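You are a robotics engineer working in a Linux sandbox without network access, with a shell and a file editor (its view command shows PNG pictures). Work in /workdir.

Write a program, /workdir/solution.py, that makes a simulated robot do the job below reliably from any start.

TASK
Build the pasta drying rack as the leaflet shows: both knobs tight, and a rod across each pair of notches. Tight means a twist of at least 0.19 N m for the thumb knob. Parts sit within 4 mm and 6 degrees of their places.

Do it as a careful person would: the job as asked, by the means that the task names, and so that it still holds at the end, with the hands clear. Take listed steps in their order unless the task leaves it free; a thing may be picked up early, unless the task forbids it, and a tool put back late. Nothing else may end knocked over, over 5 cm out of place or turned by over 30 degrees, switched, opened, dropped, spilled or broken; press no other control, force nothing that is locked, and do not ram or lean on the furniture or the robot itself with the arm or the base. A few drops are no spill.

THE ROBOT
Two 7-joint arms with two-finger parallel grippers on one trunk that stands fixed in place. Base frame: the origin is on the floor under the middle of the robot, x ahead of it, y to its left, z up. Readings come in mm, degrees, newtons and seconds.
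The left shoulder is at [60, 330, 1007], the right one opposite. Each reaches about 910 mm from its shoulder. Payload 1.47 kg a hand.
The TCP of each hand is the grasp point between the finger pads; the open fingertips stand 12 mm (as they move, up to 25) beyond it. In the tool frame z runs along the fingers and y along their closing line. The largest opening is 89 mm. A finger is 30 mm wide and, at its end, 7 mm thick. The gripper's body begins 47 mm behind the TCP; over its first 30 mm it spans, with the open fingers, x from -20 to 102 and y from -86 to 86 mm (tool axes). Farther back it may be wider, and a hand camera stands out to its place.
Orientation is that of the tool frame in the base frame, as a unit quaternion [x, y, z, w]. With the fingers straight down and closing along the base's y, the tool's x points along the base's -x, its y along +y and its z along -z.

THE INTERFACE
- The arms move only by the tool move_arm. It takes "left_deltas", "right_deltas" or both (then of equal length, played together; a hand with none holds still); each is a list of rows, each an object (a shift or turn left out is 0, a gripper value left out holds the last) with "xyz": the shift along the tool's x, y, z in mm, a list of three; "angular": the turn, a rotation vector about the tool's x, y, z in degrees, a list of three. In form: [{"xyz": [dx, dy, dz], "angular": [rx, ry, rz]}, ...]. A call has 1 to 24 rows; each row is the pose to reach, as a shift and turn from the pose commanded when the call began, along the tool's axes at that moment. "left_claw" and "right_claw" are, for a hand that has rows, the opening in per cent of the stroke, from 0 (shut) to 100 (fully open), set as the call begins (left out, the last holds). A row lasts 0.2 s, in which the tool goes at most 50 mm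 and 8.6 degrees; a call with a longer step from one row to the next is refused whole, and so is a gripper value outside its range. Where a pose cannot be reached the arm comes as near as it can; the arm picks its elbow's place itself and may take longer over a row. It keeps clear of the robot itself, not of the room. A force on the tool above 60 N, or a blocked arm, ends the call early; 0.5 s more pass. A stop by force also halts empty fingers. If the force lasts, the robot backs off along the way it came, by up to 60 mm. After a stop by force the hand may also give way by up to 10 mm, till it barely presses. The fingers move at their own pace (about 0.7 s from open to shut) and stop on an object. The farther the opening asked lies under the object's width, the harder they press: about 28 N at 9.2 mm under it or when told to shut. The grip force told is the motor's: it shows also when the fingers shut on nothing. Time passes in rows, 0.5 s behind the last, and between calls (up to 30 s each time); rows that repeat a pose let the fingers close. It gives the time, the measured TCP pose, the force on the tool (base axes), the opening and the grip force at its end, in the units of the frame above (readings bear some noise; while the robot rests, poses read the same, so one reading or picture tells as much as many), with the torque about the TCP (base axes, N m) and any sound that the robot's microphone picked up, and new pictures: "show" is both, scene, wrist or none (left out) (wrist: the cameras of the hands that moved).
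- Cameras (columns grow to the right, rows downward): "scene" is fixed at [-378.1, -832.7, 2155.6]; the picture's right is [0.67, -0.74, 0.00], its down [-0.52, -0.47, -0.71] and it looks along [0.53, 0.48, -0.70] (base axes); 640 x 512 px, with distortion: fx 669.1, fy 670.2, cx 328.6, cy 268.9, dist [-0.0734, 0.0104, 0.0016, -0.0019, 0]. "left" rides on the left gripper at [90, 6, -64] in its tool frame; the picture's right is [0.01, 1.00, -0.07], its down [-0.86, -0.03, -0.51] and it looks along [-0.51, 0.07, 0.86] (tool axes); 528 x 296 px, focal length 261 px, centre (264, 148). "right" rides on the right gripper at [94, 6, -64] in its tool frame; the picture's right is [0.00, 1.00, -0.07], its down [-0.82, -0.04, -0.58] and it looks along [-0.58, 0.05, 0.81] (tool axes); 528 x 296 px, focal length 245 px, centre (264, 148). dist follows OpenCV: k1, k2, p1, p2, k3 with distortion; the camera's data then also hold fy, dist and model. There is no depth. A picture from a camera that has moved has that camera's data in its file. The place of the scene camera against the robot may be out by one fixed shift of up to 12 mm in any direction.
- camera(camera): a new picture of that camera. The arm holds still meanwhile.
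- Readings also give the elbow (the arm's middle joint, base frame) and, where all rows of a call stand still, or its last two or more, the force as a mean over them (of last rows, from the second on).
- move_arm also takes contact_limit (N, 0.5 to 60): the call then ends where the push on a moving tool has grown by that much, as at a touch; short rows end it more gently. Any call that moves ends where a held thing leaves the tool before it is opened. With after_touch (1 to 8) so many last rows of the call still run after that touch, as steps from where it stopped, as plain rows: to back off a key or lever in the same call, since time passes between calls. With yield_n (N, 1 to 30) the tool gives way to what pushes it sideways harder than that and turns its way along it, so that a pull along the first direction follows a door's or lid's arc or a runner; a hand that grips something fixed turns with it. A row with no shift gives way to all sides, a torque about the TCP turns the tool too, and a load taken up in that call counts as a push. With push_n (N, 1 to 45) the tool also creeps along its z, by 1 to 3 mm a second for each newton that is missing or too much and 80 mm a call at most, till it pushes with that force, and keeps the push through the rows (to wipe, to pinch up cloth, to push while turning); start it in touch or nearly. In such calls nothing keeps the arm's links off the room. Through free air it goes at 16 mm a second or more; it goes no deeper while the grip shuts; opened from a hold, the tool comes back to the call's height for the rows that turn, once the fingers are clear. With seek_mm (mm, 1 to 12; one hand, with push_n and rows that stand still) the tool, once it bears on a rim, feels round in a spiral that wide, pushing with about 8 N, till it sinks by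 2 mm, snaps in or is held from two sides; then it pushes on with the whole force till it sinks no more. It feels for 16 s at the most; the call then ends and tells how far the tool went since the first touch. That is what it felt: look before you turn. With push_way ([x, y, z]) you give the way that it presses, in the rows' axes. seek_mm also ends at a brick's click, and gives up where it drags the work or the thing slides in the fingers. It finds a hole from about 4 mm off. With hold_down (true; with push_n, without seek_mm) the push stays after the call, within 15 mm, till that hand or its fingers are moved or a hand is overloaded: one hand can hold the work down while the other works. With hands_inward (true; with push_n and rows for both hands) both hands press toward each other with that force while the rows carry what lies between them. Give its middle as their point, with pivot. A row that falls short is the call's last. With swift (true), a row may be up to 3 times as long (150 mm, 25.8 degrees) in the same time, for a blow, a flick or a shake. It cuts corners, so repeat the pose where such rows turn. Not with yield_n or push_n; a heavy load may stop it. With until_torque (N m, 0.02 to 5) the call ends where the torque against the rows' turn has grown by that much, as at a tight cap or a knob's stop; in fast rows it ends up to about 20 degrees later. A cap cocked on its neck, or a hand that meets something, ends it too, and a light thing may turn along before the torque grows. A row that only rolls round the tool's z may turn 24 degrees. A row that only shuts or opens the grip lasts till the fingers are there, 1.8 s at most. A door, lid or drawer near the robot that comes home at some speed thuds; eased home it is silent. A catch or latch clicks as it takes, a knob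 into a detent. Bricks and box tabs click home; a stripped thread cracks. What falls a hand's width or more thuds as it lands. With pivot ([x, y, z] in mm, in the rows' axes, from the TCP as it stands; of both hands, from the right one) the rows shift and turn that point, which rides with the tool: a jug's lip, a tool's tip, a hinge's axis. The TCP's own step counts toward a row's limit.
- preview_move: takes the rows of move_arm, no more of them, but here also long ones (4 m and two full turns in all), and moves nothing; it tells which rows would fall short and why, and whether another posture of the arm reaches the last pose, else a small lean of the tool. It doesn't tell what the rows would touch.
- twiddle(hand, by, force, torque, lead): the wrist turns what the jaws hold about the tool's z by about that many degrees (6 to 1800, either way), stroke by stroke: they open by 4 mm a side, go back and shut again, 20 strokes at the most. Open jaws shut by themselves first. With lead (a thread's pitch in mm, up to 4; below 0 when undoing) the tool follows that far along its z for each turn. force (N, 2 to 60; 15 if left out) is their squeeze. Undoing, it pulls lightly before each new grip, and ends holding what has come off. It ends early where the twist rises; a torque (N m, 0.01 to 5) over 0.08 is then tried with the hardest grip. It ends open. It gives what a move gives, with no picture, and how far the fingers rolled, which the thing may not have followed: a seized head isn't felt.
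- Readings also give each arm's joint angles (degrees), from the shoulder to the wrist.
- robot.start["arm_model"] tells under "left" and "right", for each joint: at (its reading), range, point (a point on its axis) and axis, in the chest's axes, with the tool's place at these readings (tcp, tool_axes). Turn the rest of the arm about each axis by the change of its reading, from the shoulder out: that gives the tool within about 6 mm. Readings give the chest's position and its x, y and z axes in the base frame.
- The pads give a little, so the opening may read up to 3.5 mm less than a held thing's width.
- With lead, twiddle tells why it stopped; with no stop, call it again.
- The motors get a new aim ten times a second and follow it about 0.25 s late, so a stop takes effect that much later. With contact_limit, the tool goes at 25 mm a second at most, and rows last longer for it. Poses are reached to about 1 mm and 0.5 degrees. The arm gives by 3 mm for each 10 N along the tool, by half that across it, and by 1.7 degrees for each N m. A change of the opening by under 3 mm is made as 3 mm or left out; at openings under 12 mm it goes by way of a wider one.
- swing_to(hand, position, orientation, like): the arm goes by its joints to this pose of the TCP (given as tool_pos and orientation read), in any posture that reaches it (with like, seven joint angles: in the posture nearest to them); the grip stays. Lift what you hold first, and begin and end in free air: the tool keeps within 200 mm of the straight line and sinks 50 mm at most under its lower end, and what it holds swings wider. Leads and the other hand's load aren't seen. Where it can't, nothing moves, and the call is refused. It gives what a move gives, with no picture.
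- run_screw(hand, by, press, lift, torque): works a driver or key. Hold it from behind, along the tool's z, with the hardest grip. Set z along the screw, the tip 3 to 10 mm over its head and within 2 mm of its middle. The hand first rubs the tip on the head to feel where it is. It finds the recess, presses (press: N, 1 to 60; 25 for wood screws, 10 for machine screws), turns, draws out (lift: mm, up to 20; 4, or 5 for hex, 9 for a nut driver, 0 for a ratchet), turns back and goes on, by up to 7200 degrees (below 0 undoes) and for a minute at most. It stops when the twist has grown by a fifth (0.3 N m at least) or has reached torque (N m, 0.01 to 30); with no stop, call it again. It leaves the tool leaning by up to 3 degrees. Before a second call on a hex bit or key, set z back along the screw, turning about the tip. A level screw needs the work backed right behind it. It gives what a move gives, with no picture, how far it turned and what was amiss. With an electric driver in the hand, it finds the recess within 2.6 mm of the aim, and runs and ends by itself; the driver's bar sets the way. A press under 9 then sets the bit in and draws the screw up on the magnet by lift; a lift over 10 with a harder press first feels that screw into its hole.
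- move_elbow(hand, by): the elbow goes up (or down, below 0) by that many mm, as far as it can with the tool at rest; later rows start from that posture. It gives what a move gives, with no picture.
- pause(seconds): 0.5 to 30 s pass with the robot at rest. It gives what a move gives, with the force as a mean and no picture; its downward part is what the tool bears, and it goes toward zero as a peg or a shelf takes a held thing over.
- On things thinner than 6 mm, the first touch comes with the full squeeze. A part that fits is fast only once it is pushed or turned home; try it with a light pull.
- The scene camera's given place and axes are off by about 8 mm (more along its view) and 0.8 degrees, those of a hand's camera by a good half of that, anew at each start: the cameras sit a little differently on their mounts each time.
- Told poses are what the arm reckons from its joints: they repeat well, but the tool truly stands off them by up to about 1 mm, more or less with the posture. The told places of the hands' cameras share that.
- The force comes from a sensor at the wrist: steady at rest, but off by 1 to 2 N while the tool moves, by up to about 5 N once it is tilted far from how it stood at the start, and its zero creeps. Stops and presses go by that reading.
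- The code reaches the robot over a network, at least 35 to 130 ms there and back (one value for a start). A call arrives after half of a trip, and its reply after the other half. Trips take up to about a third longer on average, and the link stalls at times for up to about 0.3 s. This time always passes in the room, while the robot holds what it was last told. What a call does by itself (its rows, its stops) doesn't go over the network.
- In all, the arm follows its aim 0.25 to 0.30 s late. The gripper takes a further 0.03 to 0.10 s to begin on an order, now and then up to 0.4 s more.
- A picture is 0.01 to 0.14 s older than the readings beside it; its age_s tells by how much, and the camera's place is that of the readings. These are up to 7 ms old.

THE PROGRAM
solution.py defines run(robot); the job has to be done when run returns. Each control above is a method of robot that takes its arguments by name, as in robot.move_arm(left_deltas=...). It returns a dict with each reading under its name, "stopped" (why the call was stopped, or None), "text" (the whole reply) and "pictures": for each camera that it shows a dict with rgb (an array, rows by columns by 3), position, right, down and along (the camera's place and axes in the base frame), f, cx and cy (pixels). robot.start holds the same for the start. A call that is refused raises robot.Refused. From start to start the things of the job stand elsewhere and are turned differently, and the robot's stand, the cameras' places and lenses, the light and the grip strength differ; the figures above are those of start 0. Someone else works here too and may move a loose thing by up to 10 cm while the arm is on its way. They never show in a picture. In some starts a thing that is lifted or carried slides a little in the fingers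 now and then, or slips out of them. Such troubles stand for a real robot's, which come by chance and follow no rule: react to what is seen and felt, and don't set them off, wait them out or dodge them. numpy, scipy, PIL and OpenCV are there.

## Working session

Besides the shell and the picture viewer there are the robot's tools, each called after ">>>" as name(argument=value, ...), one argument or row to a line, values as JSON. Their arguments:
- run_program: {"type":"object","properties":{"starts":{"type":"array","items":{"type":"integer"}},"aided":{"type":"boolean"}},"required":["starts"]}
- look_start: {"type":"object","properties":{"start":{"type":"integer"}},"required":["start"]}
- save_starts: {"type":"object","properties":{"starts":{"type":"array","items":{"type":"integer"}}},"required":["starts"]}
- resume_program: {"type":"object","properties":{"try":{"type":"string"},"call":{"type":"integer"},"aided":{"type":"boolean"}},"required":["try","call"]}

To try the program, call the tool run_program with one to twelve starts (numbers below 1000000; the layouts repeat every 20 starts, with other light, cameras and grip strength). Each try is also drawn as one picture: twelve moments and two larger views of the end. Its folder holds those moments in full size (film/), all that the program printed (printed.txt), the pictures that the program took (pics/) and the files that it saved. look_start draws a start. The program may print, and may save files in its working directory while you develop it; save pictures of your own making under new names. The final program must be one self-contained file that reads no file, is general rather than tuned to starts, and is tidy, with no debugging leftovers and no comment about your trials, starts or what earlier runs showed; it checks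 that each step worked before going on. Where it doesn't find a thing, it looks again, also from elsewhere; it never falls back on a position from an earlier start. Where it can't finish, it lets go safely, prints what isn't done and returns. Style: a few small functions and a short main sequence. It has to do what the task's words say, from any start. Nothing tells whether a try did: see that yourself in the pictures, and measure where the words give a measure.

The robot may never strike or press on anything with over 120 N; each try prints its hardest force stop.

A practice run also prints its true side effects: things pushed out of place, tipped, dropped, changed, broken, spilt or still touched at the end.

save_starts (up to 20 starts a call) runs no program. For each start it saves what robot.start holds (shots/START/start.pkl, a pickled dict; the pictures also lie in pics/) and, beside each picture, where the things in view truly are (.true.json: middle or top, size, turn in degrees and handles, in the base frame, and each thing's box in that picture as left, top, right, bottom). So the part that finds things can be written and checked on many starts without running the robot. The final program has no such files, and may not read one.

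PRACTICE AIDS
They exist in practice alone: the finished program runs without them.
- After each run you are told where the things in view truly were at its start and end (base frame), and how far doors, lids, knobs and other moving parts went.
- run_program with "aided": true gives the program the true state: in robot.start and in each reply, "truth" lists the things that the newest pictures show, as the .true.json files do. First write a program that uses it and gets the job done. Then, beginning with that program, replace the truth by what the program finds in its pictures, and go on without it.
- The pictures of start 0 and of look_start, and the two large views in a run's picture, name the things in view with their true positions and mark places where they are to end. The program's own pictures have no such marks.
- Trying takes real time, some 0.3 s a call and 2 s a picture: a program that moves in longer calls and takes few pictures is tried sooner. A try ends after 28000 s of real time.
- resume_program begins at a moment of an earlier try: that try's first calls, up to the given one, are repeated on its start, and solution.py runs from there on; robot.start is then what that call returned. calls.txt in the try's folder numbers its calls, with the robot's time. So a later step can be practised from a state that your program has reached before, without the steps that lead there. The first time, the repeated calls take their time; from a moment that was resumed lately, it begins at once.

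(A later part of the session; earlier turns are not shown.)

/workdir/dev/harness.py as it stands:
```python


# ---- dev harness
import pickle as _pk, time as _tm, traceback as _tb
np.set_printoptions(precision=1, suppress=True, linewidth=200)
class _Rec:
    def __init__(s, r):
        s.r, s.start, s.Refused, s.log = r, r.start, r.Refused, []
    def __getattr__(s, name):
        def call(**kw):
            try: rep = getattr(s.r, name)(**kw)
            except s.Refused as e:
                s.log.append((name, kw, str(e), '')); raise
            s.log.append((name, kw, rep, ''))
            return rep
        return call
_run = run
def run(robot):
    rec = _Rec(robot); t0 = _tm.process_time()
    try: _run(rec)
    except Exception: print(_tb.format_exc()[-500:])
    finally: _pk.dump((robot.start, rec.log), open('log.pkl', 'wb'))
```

```bash
cd /workdir/dev && wc -l p*.py harness.py && cat p1_vision.py
```

```text
  399 p1_vision.py
  224 p2_arm.py
  513 p3_job.py
   22 harness.py
 1158 total
"""Builds the pasta drying rack: posts, crossbars, thumb knobs, then rods.

The parts are found with the hand cameras, by colour first and then by fitting their edges.
Lengths are in mm and angles in degrees. A pose is a 4x4 matrix in the base frame; that of a
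part includes the size of the kit. A box is the matrix that maps the cube of +-1 onto it.
"""
from collections import namedtuple
from dataclasses import dataclass
from itertools import product

import cv2
import numpy as np
from numpy.linalg import inv, norm
from scipy.sparse.csgraph import dijkstra
from scipy.spatial import ConvexHull
from scipy.spatial.transform import Rotation


class Setback(Exception):
    """A step did not work out; the job goes on from what is known now."""


# ---------------------------------------------------------------- geometry

CUBE = np.array(list(product((-1., 1.), repeat=3)))


def shift(x=0., y=0., z=0.):
    pose = np.eye(4)
    pose[:3, 3] = x, y, z
    return pose


def turn(x=0., y=0., z=0.):
    pose = np.eye(4)
    pose[:3, :3] = cv2.Rodrigues(np.radians([x, y, z], dtype=float))[0]
    return pose


def nudge(x):
    return shift(*x[:3]) @ turn(*x[3:6])


def grow(factor):
    return np.diag([factor, factor, factor, 1.])


def about(pose, change):
    """The pose after a change made at its own origin, along the base frame's axes."""
    return shift(*pose[:3, 3]) @ change @ shift(*-pose[:3, 3]) @ pose


def rigid(pose):
    return pose @ grow(1 / norm(pose[:3, 0]))


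def rotvec(pose):
    return Rotation.from_matrix(rigid(pose)[:3, :3]).as_rotvec(degrees=True)


def apply(pose, points):
    return np.asarray(points) @ pose[:3, :3].T + pose[:3, 3]


def unit(vectors):
    return vectors / (norm(vectors, axis=-1, keepdims=True) + 1e-12)


def distance(a, b):
    return norm(a[:3, 3] - b[:3, 3])


def box(*spans):
    """A box from three spans, each a length about the middle or a pair of limits."""
    low, high = np.array([(-s / 2, s / 2) if np.isscalar(s) else s for s in spans]).T
    return shift(*(low + high) / 2) @ np.diag([*(high - low) / 2, 1])


def block(*spans):
    return apply(box(*spans), CUBE)


def drum(diameter, *heights):
    return np.array([apply(turn(z=angle), [diameter / 2, 0, z])
                     for angle in range(0, 360, 15) for z in heights])


def box_faces(boxes):
    planes = np.c_[np.r_[np.eye(3), -np.eye(3)], -np.ones(6)] @ inv(np.reshape(boxes, (-1, 4, 4)))
    return planes / norm(planes[..., :3], axis=-1, keepdims=True)


def hidden(eye, points, solids):
    """Which points lie behind or in any of the convex solids, each given by its face planes."""
    near = (solids @ np.r_[eye, 1])[..., None] + .05
    far = solids @ np.c_[points, np.ones(len(points))].T + .05
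    crossing = near / (near - far + 1e-12)
    enter = np.where(near > 0, np.where(far < 0, crossing, 2), 0).max(1)
    leave = np.where((near < 0) & (far > 0), crossing, 1).min(1)
    return (enter < leave).any(0)


# ---------------------------------------------------------------- the kit

class Shape:
    """A union of convex solids, with sample points along its edges, from the height `sunk` up."""

    def __init__(self, *solids, pitch=3, sunk=-np.inf):
        hulls = [ConvexHull(corners) for corners in solids]
        faces = [np.unique(hull.equations.round(5), axis=0) for hull in hulls]
        self.faces = np.array([np.resize(f, (max(map(len, faces)), 4)) for f in faces])
        self.corners = np.concatenate(solids)
        self.box = box(*zip(self.corners.min(0), self.corners.max(0)))
        edges = np.array([row for hull in hulls for row in self.sample_edges(hull, pitch)])
        depth = (self.faces[..., :3] @ edges[:, 0].T + self.faces[..., 3:]).max(1)
        self.edges = edges[((depth < .01).sum(0) < 2) & (edges[:, 0, 2] > sunk)].transpose(1, 0, 2)

    @staticmethod
    def sample_edges(hull, pitch):
        for i, neighbours in enumerate(hull.neighbors):
            for j in neighbours[neighbours > i]:
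                normals = hull.equations[[i, j], :3]
                if normals[0] @ normals[1] < .9999:
                    a, b = hull.points[np.intersect1d(*hull.simplices[[i, j]])]
                    count = int(norm(b - a) / pitch) + 1
                    for k in range(count):
                        yield a + (b - a) * (k + .5) / count, (b - a) / norm(b - a), *normals

    def outline(self, eye):
        """Points on the rims and creases that show from there, with the ways along and outward."""
        points, along, first, second = self.edges
        faces_first, faces_second = (((eye - points) * n).sum(1) > 0 for n in (first, second))
        shown = (faces_first != faces_second) | (faces_first & ((first * second).sum(1) < .75))
        shown[shown] = ~hidden(eye, points[shown], self.faces)
        return np.array([points, along, unit(first + second)])[:, shown]


@dataclass(eq=False)
class Kind:
    name: str
    count: int
    shape: Shape
    colour: tuple  # limits of warmth, greenness and brightness, as log ratios to the table's
    rests: list  # poses over the table in which to look for it, the usual one first
    guises: list  # turns that its patch of colour does not tell apart
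    twins: list  # turns that leave it the same
    handles: tuple = ()  # where to take it: the fingers close along y
    width: float = 0  # between the fingers
    play: float = 0  # how much wider they open to let go
    pads: tuple = ()  # where the handle may lie on a finger (off its middle, from its tip), the surest first
    lift: float = 0  # how far it goes straight up from a place, and down to one
    push: float = 0  # the force, in N, with which it is set in


def spins(step, end=360):
    return [turn(z=angle) for angle in range(0, end, step)]


def rolls(step):
    return [turn(x=angle) for angle in range(0, 360, step)]


def crossbar():
    half = [np.r_[block(22, (a, b), (-1, 9)), block(22, (a + 2 * (a > 7), b - 2 * (b < 116)), (9, 11))]
            for a, b in ((6.2, 29.4), (42.6, 61.4), (74.6, 93.4), (106.6, 116))]
    half.append(block((6.2, 11), 12.4, (-1, 11)))
    return Shape(block(22, 232, (-11, -1)), *half, *(apply(turn(z=180), solid) for solid in half))


def thumb_knob():
    head = np.r_[drum(27.6, -6.5, 4.2), drum(27, 5.2), drum(25.4, 6)]
    return Shape(head, drum(17.5, -14, -6.5), drum(6.5, -14.1, -14), pitch=2)


WOOD = (.16, .8), (-.1, .2), (-.4, 1)

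BASE = Kind('base', 1, Shape(block(240, 120, (0, 28)), pitch=6), ((-.55, -.1), (.09, .5), (-1.2, .4)),
            rests=[shift()], guises=[shift()], twins=spins(180))
POST = Kind('post', 2, Shape(block(20, 20, (-158, 12)), block(11, 11, (12, 33)), drum(6, 33, 45), sunk=-138), WOOD,
            rests=[shift(z=166), shift(z=14) @ turn(y=90)], guises=spins(30, 90) + [turn(x=180)], twins=spins(90),
            handles=(shift(),), width=20, play=13, pads=((0, 15), (0, 6), (10, 5), (-10, 5)), lift=38, push=8)
BAR = Kind('crossbar', 2, crossbar(), ((.25, 1.2), (-.4, -.03), (-1.6, -.1)),
           rests=[shift(z=17)], guises=[turn(y=angle) for angle in range(0, 360, 90)], twins=spins(180),
           handles=(turn(z=90), *(shift(y=52) @ turn(z=90) @ roll for roll in rolls(90))),
           width=22, play=11, pads=((0, 8), (0, 3), (0, -2)), lift=52, push=6)
KNOB = Kind('knob', 2, thumb_knob(), ((-.27, .05), (-.1, .04), (-3, -.5)),
            rests=[shift(z=20), shift(z=42)], guises=rolls(180) + [spin @ turn(x=90) for spin in spins(30)],
            twins=spins(15), handles=(shift(),), width=28, play=10, pads=((0, 8), (0, 3), (7, 6), (-7, 6), (11.5, 2), (-11.5, 2)), lift=28, push=5)
ROD = Kind('rod', 6, Shape(apply(turn(y=90), drum(12, -120, 120))), WOOD,
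           rests=[shift(z=24), shift(z=10), shift(z=34), shift(z=203)], guises=[shift()],
           twins=[spin @ roll for spin in spins(180) for roll in rolls(15)],
           handles=(shift(), shift(x=35), shift(x=-35)), width=12, play=6, pads=((0, 9), (0, 4)), lift=34, push=3.5)
KINDS = BASE, POST, BAR, ROD, KNOB


class Part:
    def __init__(self, kind, pose):
        self.kind, self.pose = kind, pose

    @property
    def box(self):
        return self.pose @ self.kind.shape.box

    def aligned(self, pose):
        """Of the equal ways to tell its pose, the one that is turned most like this one."""
        return max(self.pose @ self.kind.twins, key=lambda twin: (twin * pose)[:3, :3].sum())


# ---------------------------------------------------------------- vision

BEVEL = .3  # how far, as a rule, edges seem to lie in- or outside their places
Fit = namedtuple('Fit', 'pose share count')
Match = namedtuple('Match', 'view points outward edge normal weight')


def camera_pose(picture):
    pose = shift(*picture['position'])
    axes = np.c_[picture['right'], picture['down'], picture['along']]
    pose[:3, :3] = Rotation.from_matrix(axes).as_matrix()
    return pose


class Camera:
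    """What is learnt of a hand camera: the error of its told pose, and the table's colour in it."""
    error = np.eye(4)
    grey = None


class View:
    """A picture from a hand camera, with the boxes of what the hand put in its way."""

    def __init__(self, picture, camera, screens):
        self.image = cv2.GaussianBlur(np.float32(picture['rgb']), (0, 0), .7)
        self.size = np.array(self.image.shape[1::-1])
        self.lens = np.array([[picture['f'], 0, picture['cx'] - .5],
                              [0, picture['f'], picture['cy'] - .5], [0, 0, 1]])
        self.told, self.camera, self.screens = camera_pose(picture), camera, list(screens)

    @property
    def pose(self):
        return self.told @ self.camera.error

    def pixels(self, points):
        """Where points, given in the camera's frame, show."""
        return points @ self.lens[:2].T / np.maximum(points[:, 2:], 1)

    def unscreened(self, boxes=()):
        mask = np.ones(self.image.shape[:2], np.float32)
        for screen in (*self.screens, *boxes):
            corners = apply(inv(self.pose) @ screen, CUBE)
            if corners[:, 2].min() > 1:
                cv2.fillConvexPoly(mask, cv2.convexHull(np.int32(self.pixels(corners))), 0)
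        return mask

    def likeness(self, kind):
        """How well each pixel has that kind's colour, from 0 to 1."""
        red, green, blue = np.log((self.image + 8) / (self.camera.grey + 8)).transpose(2, 0, 1)
        traits = np.dstack([red - blue, green - (red + blue) / 2, (red + green + blue) / 3])
        excess = (traits - traits.clip(*np.float32(kind.colour).T)) / np.float32([.08, .04, .15])
        return np.exp(-(excess ** 2).sum(2))

    def rectify(self, image, plane, size):
        """The image as it lies on a plane, whose pose takes map cells to the base frame."""
        warp = self.lens @ (inv(self.pose) @ plane)[:3, [0, 1, 3]]
        return cv2.warpPerspective(image, warp, size, flags=cv2.INTER_LINEAR | cv2.WARP_INVERSE_MAP)

    def match_edges(self, shape, pose, boxes, reach):
        """For each outline point in sight: the nearest edge in the picture, its normal and weight."""
        to_camera = inv(self.pose) @ pose
        points, along, outward = shape.outline(inv(to_camera)[:3, 3])
        at, ahead = (self.pixels(apply(to_camera, p)) for p in (points, points + along / 2))
        keep = ((at > reach + 3) & (at < self.size - reach - 4)).all(1)
        keep[keep] = ~hidden(self.pose[:3, 3], apply(pose, points[keep]), box_faces(self.screens + boxes))
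        if not keep.any():
            return None
        at, along = at[keep], unit(ahead - at)[keep]
        normal = along[:, ::-1] * [1, -1]
        steps = np.arange(-reach - 1, reach + 1.1, .5)
        lines = at[:, None] + normal[:, None] * steps[:, None]
        profile = np.mean([cv2.remap(self.image, np.float32(lines + along[:, None] * k), None,
                                     cv2.INTER_CUBIC) for k in (-1, 0, 1)], 0).clip(1)
        offset, strength = steepest(profile, steps, reach)
        return Match(self, points[keep], outward[keep], at + normal * offset[:, None], normal,
                     np.clip(strength / 10, 0, 1))


def steepest(profiles, steps, reach):
    """Place and height of the steepest colour step in each profile, favouring the middle."""
    level = profiles.mean((1, 2), keepdims=True)
    light = (profiles / level) ** 2.2 * level / 2.2
    slope = norm(light[:, 2:] - light[:, :-2], axis=2)
    before, here, after, steps = slope[:, :-2], slope[:, 1:-1], slope[:, 2:], steps[2:-2]
    score = np.where((here >= before) & (here > after), here * np.exp(-(steps / reach) ** 2), 0)
    place = steps + (after - before) / np.maximum(2 * here - before - after, 1e-3) / 4
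    best = np.arange(len(score)), score.argmax(1)
    return place[best].clip(-reach, reach), score[best]


def fit_edges(shape, views, boxes, posed, spread, reaches=(8, 6, 4, 3, 2, 2)):
    """Finds the x with which posed(x, view) lays the shape on the edges in all the views.

    spread is how far each entry of x is expected to be from 0. Also gives the share of the
    outline in sight that then lies on an edge, and the number of points in sight.
    """
    spread = np.r_[spread, BEVEL]
    x = np.zeros(len(spread))

    def misses(x):
        seen = [m.view.pixels(apply(inv(m.view.pose) @ posed(x, m.view), m.points + m.outward * x[-1]))
                for m in matches]
        return np.concatenate([((at - m.edge) * m.normal).sum(1) for at, m in zip(seen, matches)])

    for reach in reaches:
        matches = list(filter(None, (v.match_edges(shape, posed(x, v), boxes, reach) for v in views)))
        if not matches:
            return x, 0., 0
        strength = np.concatenate([m.weight for m in matches])
        miss = misses(x)
        slopes = np.array([(misses(x + e / 1000) - miss) * 1000 for e in np.diag(spread)])
        step = np.zeros(len(x))
        for _ in range(5):
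            weighted = slopes * strength / (1 + ((miss + step @ slopes) * 4 / reach) ** 2)
            step = -np.linalg.solve(weighted @ slopes.T + np.eye(len(x)), weighted @ miss + x / spread)
        x = x + step * spread
    return x, np.mean((strength > .3) & (abs(miss + step @ slopes) < 1)), len(miss)


def fit_pose(kind, pose, views, boxes, spread):
    """The pose near this one that suits the views best."""
    x, share, count = fit_edges(kind.shape, views, boxes, lambda x, _: about(pose, nudge(x)), spread)
    return Fit(about(pose, nudge(x)), share, count)


def fit_guise(kind, pose, views, boxes):
    """Of the ways in which a part may lie about there, the one that explains most."""
    middle = shift(*kind.shape.box[:3, 3])
    fits = [fit_pose(kind, pose @ middle @ guise @ inv(middle), views, boxes, (6, 6, 3, 4, 4, 12))
            for guise in kind.guises]
    return max(fits, key=lambda fit: fit.count * (fit.share - .55))


CELL = 2.5
MAP, MAP_SIZE = shift(120, -700) @ grow(CELL), (340, 580)


def colour_map(layers, heights):
    """The mean, over the views and these heights, of a likeness laid out on the table's map."""
    total = sum(view.rectify(layer, shift(z=z) @ MAP, MAP_SIZE) for view, layer in layers for z in heights)
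    return total[..., 0] / (total[..., 1] + .3 * len(heights))


def footprint(length, width, yaw):
    """A filter for a rectangle that stands out from its surroundings."""
    half = int(np.hypot(length, width) / 2 / CELL) + 6
    y, x = np.mgrid[-half:half + 1, -half:half + 1] * CELL
    local = np.dstack([x, y]) @ turn(z=yaw)[:2, :2]
    body = (abs(local) < [length / 2, width / 2]).all(2)
    rim = abs((abs(local) - [length * .56, width * .56]).max(2) - 6) < 4
    return np.float32(body / body.sum() - rim / rim.sum())


def patches(kind, rest, views, boxes):
    """Where on the table the kind's colour and size show, at this rest: scores and poses, the best first."""
    masks = [view.unscreened(boxes) for view in views]
    layers = [(view, np.dstack([view.likeness(kind) * mask, mask])) for view, mask in zip(views, masks)]
    corners = apply(rest, kind.shape.corners)
    low, high = corners.min(0), corners.max(0)
    length, width, height = high - low
    seen = colour_map(layers, np.linspace(low[2], high[2], int(height / 20) + 3)[1:-1])
    yaws = range(0, 180, 3 if max(length, width) > 50 else 180)
    scores = np.array([cv2.filter2D(seen, -1, footprint(length, width, yaw)) for yaw in yaws])
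    best = scores.max(0)
    peaks = np.argwhere((best == cv2.dilate(best, np.ones((13, 13)))) & (best > .1))
    return [(best[row, col], shift(*apply(MAP, [col, row, 0])) @ turn(z=yaws[scores[:, row, col].argmax()])
             @ shift(*-(low + high)[:2] / 2) @ rest)
            for row, col in sorted(peaks, key=lambda peak: -best[tuple(peak)])]


def find_leaflet(views, table):
    """The box of the leaflet on its stand: the slanted plane on which the views' print agrees."""
    prints = []
    for view in views:
        light = np.log(view.image.mean(2) + 8)
        detail = cv2.GaussianBlur(light, (0, 0), 1) - cv2.GaussianBlur(light, (0, 0), 3)
        prints.append(np.tanh(detail * 15) * cv2.erode(view.unscreened(), np.ones((15, 15))))

    def rated(foot):
        flat = np.array([v.rectify(p, foot @ grow(5) @ shift(x=-140), (280, 56)) for v, p in zip(views, prints)])
        agreement = np.convolve((flat.sum(0) ** 2 - (flat ** 2).sum(0)).sum(0), np.ones(80), 'same')
        return agreement.max(), foot @ shift(x=5 * (agreement.argmax() - 140))

    def best(feet):
        return max(map(rated, feet), key=lambda item: item[0])[1]

    foot = best(rigid(table) @ turn(z=yaw - 90) @ shift(y=ahead) @ turn(x=62)
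                for yaw, ahead in product(range(-24, 25, 3), range(450, 1000, 8)))
    for step in (2, 2, 1, 1):
        foot = best(about(foot, shift(x=2 * x) @ turn(y=y, z=z)) for x, y, z in product((-step, 0, step), repeat=3))
    return foot @ box(500, (-20, 330), (-150, 5))
```

```bash
cd /workdir/dev && cat p2_arm.py harness.py build.sh
```

```text
# ---------------------------------------------------------------- the arms

DOWN = turn(x=180)
JOINT_LIMITS = np.array([(-170, 170), (-112, 114), (-1, 1), (30, 178), (-120, 120), (-90, 170), (-160, 160)])
BACK = 70  # how far the hand draws back from a part
MARGIN = 20  # the room that an arm keeps on its way


def fingertip(opening):
    """How far the fingers reach beyond the TCP."""
    return np.sqrt(55 ** 2 - (opening / 2 - 9) ** 2) - 30


def finger_boxes(opening, slack=0):
    inner, tip = opening / 2, fingertip(opening)
    steps = (31, 7, 0, 10), (32, 13.5, 10, 40), (40, 30, 40, 58), (44, 48, 58, 100)
    return [side @ box(width + 2 * slack, (inner - slack, inner + thick + slack), (tip - back, tip - front + slack))
            for width, thick, front, back in steps for side in spins(180)]


def hand_boxes(opening):
    return finger_boxes(opening) + [
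        box(48, 104, (-82, -47)), box((-60, 42), 108, (-160, -82)),
        box((40, 120), 64, (-104, -47)), box(104, 104, (-295, -160))]


def gaps(boxes, others):
    """For each set of boxes, how far it is at least from each of the others (below 0 if they meet)."""
    a, b = np.broadcast_arrays(np.array(boxes)[..., None, :3, :], np.array(others)[:, :3])
    between = a[..., 3] - b[..., 3]
    gap = (abs(between) - abs(a[..., :3]).sum(-1) - abs(b[..., :3]).sum(-1)).max(-1)
    near = gap < 2 * MARGIN
    a, b = a[near][..., :3], b[near][..., :3]
    crossed = np.cross(a[..., None], b[..., None, :], axis=1).reshape(-1, 3, 9)
    axes = unit(np.concatenate([a, b, crossed + 1e-6], 2).transpose(0, 2, 1))
    gap[near] = (abs(axes @ between[near][..., None]).sum(2) - (abs(axes @ a) + abs(axes @ b)).sum(2)).max(1)
    return gap.min(-2)


def lean(poses):
    """The angle of the fingers from straight down."""
    return np.degrees(np.arccos(np.clip(-poses[..., 2, 2], -1, 1)))


class Arm:
    def __init__(self, robot, side):
        self.robot, self.side, self.reply = robot, side, robot.start
        model, chest = robot.start['arm_model'][side], robot.start['chest position']
        self.zero, self.axes, self.pivots = model['at'], np.array(model['axis']), np.add(model['point'], chest)
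        self.tool = shift(*np.add(model['tcp'], chest))
        self.tool[:3, :3] = self.pose[:3, :3]
        self.mount = inv(self.pose) @ camera_pose(robot.start['pictures'][side])
        self.home = shift(*self.pivots[0] * [1, 1.4, 1] + [220, 0, 120]) @ DOWN
        self.camera, self.aim = Camera(), self.pose
        self.held = None  # the part in the fingers
        self.hold = self.slip = None  # the tool's intended pose on it, and how far the part is off that

    def reading(self, name):
        return np.array(self.reply[f'{self.side}_{name}'])

    @property
    def pose(self):
        pose = shift(*self.reading('tool_pos'))
        pose[:3, :3] = Rotation.from_quat(self.reading('orientation')).as_matrix()
        return pose

    @property
    def opening(self):
        return float(self.reading('gripper_width'))

    @property
    def parked(self):
        return distance(self.pose, self.home) < 20

    @property
    def gripping(self):
        return self.opening > 5

    @property
    def grip(self):
        """The pose of the held part in the tool's frame."""
        return self.slip @ inv(self.hold)

    @property
    def load(self):
        return [self.grip @ self.held.kind.shape.box] if self.held else []

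    def facing(self, point):
        """The turn that takes the base frame's x to the way from the shoulder to that point."""
        x, y, _ = point - self.pivots[0]
        return turn(z=np.degrees(np.arctan2(y, x)))

    def forward(self, joints):
        """For rows of joint angles: the tool's poses, the joints' axes and their pivots."""
        moved, axes, pivots = np.tile(np.eye(4), (len(joints), 1, 1)), [], []
        for axis, pivot, angles in zip(self.axes, self.pivots, (joints - self.zero).T):
            axes.append(moved[:, :3, :3] @ axis)
            pivots.append(moved[:, :3] @ np.r_[pivot, 1])
            moved[:, :3, :3] = moved[:, :3, :3] @ Rotation.from_rotvec(np.outer(np.radians(angles), axis)).as_matrix()
            moved[:, :3, 3] = pivots[-1] - moved[:, :3, :3] @ pivot
        return moved @ self.tool, np.stack(axes, 1), np.stack(pivots, 1)

    def solve(self, poses, wrist=80):
        """Joint angles for these poses with the elbow up, or NaN for those out of easy reach."""
        poses = np.array(poses)
        marks = np.array([[0, 0], [0, 0], [0, -200], [1, 1]])
        joints = np.tile([0., 0, 0, 100, 0, wrist, 0], (len(poses), 1))
        for _ in range(16):
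            tools, axes, pivots = self.forward(joints)
            have, want = ((p @ marks)[:, :3].transpose(0, 2, 1) for p in (tools, poses))
            slopes = np.cross(axes[:, :, None], have[:, None] - pivots[:, :, None]).reshape(-1, 7, 6)
            slopes[:, [2, 6]] = 0
            step = np.linalg.solve(slopes @ slopes.transpose(0, 2, 1) + 50 * np.eye(7),
                                   slopes @ (want - have).reshape(-1, 6, 1))[..., 0]
            joints += np.degrees(step / np.maximum(1, 2 * abs(step).max(1, keepdims=True)))
        tools, axes, _ = self.forward(joints)
        twist = Rotation.from_matrix((poses @ inv(tools))[:, :3, :3]).as_rotvec(degrees=True)
        joints[:, 6] = (twist * axes[:, 6]).sum(1)
        bad = ((abs(want - have).max((1, 2)) > 1) | (abs(joints[:, 5]) < 14)
               | (joints != joints.clip(*JOINT_LIMITS.T)).any(1))
        joints[bad] = self.solve(poses[bad], -60) if wrist > 0 and bad.any() else np.nan
        return joints

    def eased(self, poses):
        """The poses, each leant away from the shoulder as far as it takes to reach it, if a little will do."""
        poses = np.array(poses)
        for _ in range(4):
            short = np.flatnonzero(~(self.solve(poses)[:, 3] > JOINT_LIMITS[3, 0] + 8))
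            if not len(short):
                break
            for i in short:
                facing = self.facing(poses[i, :3, 3])
                poses[i] = about(poses[i], facing @ turn(y=-4) @ facing.T)
        return poses

    def backed(self, pose):
        """The pose from which the open fingers come to this one, and to which they go from it."""
        return self.eased([pose @ shift(z=-BACK)])[0]

    def room(self, joints, hand, obstacles):
        """For rows of joint angles, the gap from hand and forearm to each obstacle."""
        gap = np.full((len(joints), len(obstacles)), -np.inf)
        known = ~np.isnan(joints).any(1)
        if known.any():
            tools, _, pivots = self.forward(joints[known])
            forearm = np.tile(box(100, 100, 100), (len(tools), 4, 1, 1))
            forearm[..., :3, 3] = np.linspace(pivots[:, 5], pivots[:, 3], 4, axis=1)
            gap[known] = gaps(np.concatenate([tools[:, None] @ hand, forearm], 1), obstacles)
        return gap

    def route(self, pose, obstacles):
        """Postures that lead to the pose, clear of the obstacles."""
        hand = hand_boxes(self.opening) + self.load
        detours = [shift(*apply(self.facing(end[:3, 3]), [-back, 0, up])) @ end
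                   for end in (self.pose, pose) for up in (30, 80, 150, 240) for back in (0, 70, 150, 240)]
        nodes = np.r_[[self.reading('joint angles')], self.solve([pose, self.home, *self.eased(detours)])]
        need = np.minimum(self.room(nodes, hand, obstacles).min(1) - 2, MARGIN)
        usable = (need == MARGIN) | (np.arange(len(nodes)) < 2) & np.isfinite(need)
        lengths = np.where(np.outer(usable, usable), norm(nodes[:, None] - nodes, axis=2) + 30, 0)
        checked = set()
        while chain := shortest_chain(lengths):
            legs = [leg for leg in zip(chain, chain[1:]) if leg not in checked]
            if not legs:
                return nodes[chain]
            for a, b in legs:
                checked.add((a, b))
                way = np.linspace(nodes[a], nodes[b], int(lengths[a, b] / 3))
                if self.room(way, hand, obstacles).min() < min(need[a], need[b]):
                    lengths[a, b] = 0
        return None

    def travel(self, pose, obstacles):
        """Swings to the pose by a clear way, and tells whether there was one."""
        chain = self.route(pose, obstacles)
        if chain is None:
            return False
        stops = np.concatenate([np.linspace(a, b, int(abs(b - a)[:6].max() / 35) + 2)[1:]
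                                for a, b in zip(chain, chain[1:])])
        for joints, stop in zip(stops, [*self.forward(stops)[0][:-1], pose]):
            self.reply = self.robot.swing_to(
                hand=self.side, position=stop[:3, 3].tolist(), like=joints.tolist(),
                orientation=Rotation.from_matrix(stop[:3, :3]).as_quat().tolist())
            self.aim = self.pose if self.reply['stopped'] else stop
            if self.reply['stopped']:
                raise Setback(f"the {self.side} arm was stopped: {self.reply['stopped']}")
        return True

    def move(self, pose, step=20, hold=0, **options):
        """Goes straight to the pose, and tells whether it got there without a stop."""
        change = inv(self.aim) @ pose
        way, angles = change[:3, 3], rotvec(change)
        count = min(24, int(max(norm(way) / step, norm(angles) / 6)) + 1)
        shares = [*np.linspace(0, 1, count + 1)[1:], *[1] * hold]
        rows = [{'xyz': (way * share).tolist(), 'angular': (angles * share).tolist()} for share in shares]
        self.reply = self.robot.move_arm(**{f'{self.side}_deltas': rows}, **options)
        if self.reply['stopped']:
            share = np.clip((inv(self.aim) @ self.pose)[:3, 3] @ way / (way @ way + 1e-6), 0, 1)
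            pose = self.aim @ nudge(np.r_[way, angles] * share)
        self.aim = self.pose if 'out of reach' in self.reply['text'] else pose
        return not self.reply['stopped']

    def open_to(self, opening):
        self.move(self.aim, hold=4, **{f'{self.side}_claw': min(100., opening / .89)})

    def screw(self, torque):
        """Screws down what stands between the fingers, and tells whether it came to that torque."""
        self.reply = self.robot.twiddle(hand=self.side, by=1800, force=20, torque=torque, lead=1.)
        self.aim = self.pose
        return 'rose to the torque' in self.reply['text']

    def picture(self):
        screens = [self.pose @ b for b in finger_boxes(self.opening, 1.5)[:6]]
        return View(self.robot.camera(camera=self.side)['pictures'][self.side], self.camera, screens)


def shortest_chain(lengths):
    """The cheapest chain of nodes from 0 to 1, where a length of 0 is no link; empty if there is none."""
    before = dijkstra(lengths, indices=0, return_predecessors=True)[1]
    chain = [1]
    while chain[0] > 0:
        chain.insert(0, before[chain[0]])
    return chain if chain[0] == 0 else []


# ---- dev harness
import pickle as _pk, time as _tm, traceback as _tb
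np.set_printoptions(precision=1, suppress=True, linewidth=200)
class _Rec:
    def __init__(s, r):
        s.r, s.start, s.Refused, s.log = r, r.start, r.Refused, []
    def __getattr__(s, name):
        def call(**kw):
            try: rep = getattr(s.r, name)(**kw)
            except s.Refused as e:
                s.log.append((name, kw, str(e), '')); raise
            s.log.append((name, kw, rep, ''))
            return rep
        return call
_run = run
def run(robot):
    rec = _Rec(robot); t0 = _tm.process_time()
    try: _run(rec)
    except Exception: print(_tb.format_exc()[-500:])
    finally: _pk.dump((robot.start, rec.log), open('log.pkl', 'wb'))
cd /workdir/dev; cat p1_vision.py p2_arm.py p3_job.py > core.py
if [ "$1" = final ]; then cp core.py ../solution.py; else cat core.py harness.py > ../solution.py; fi
```

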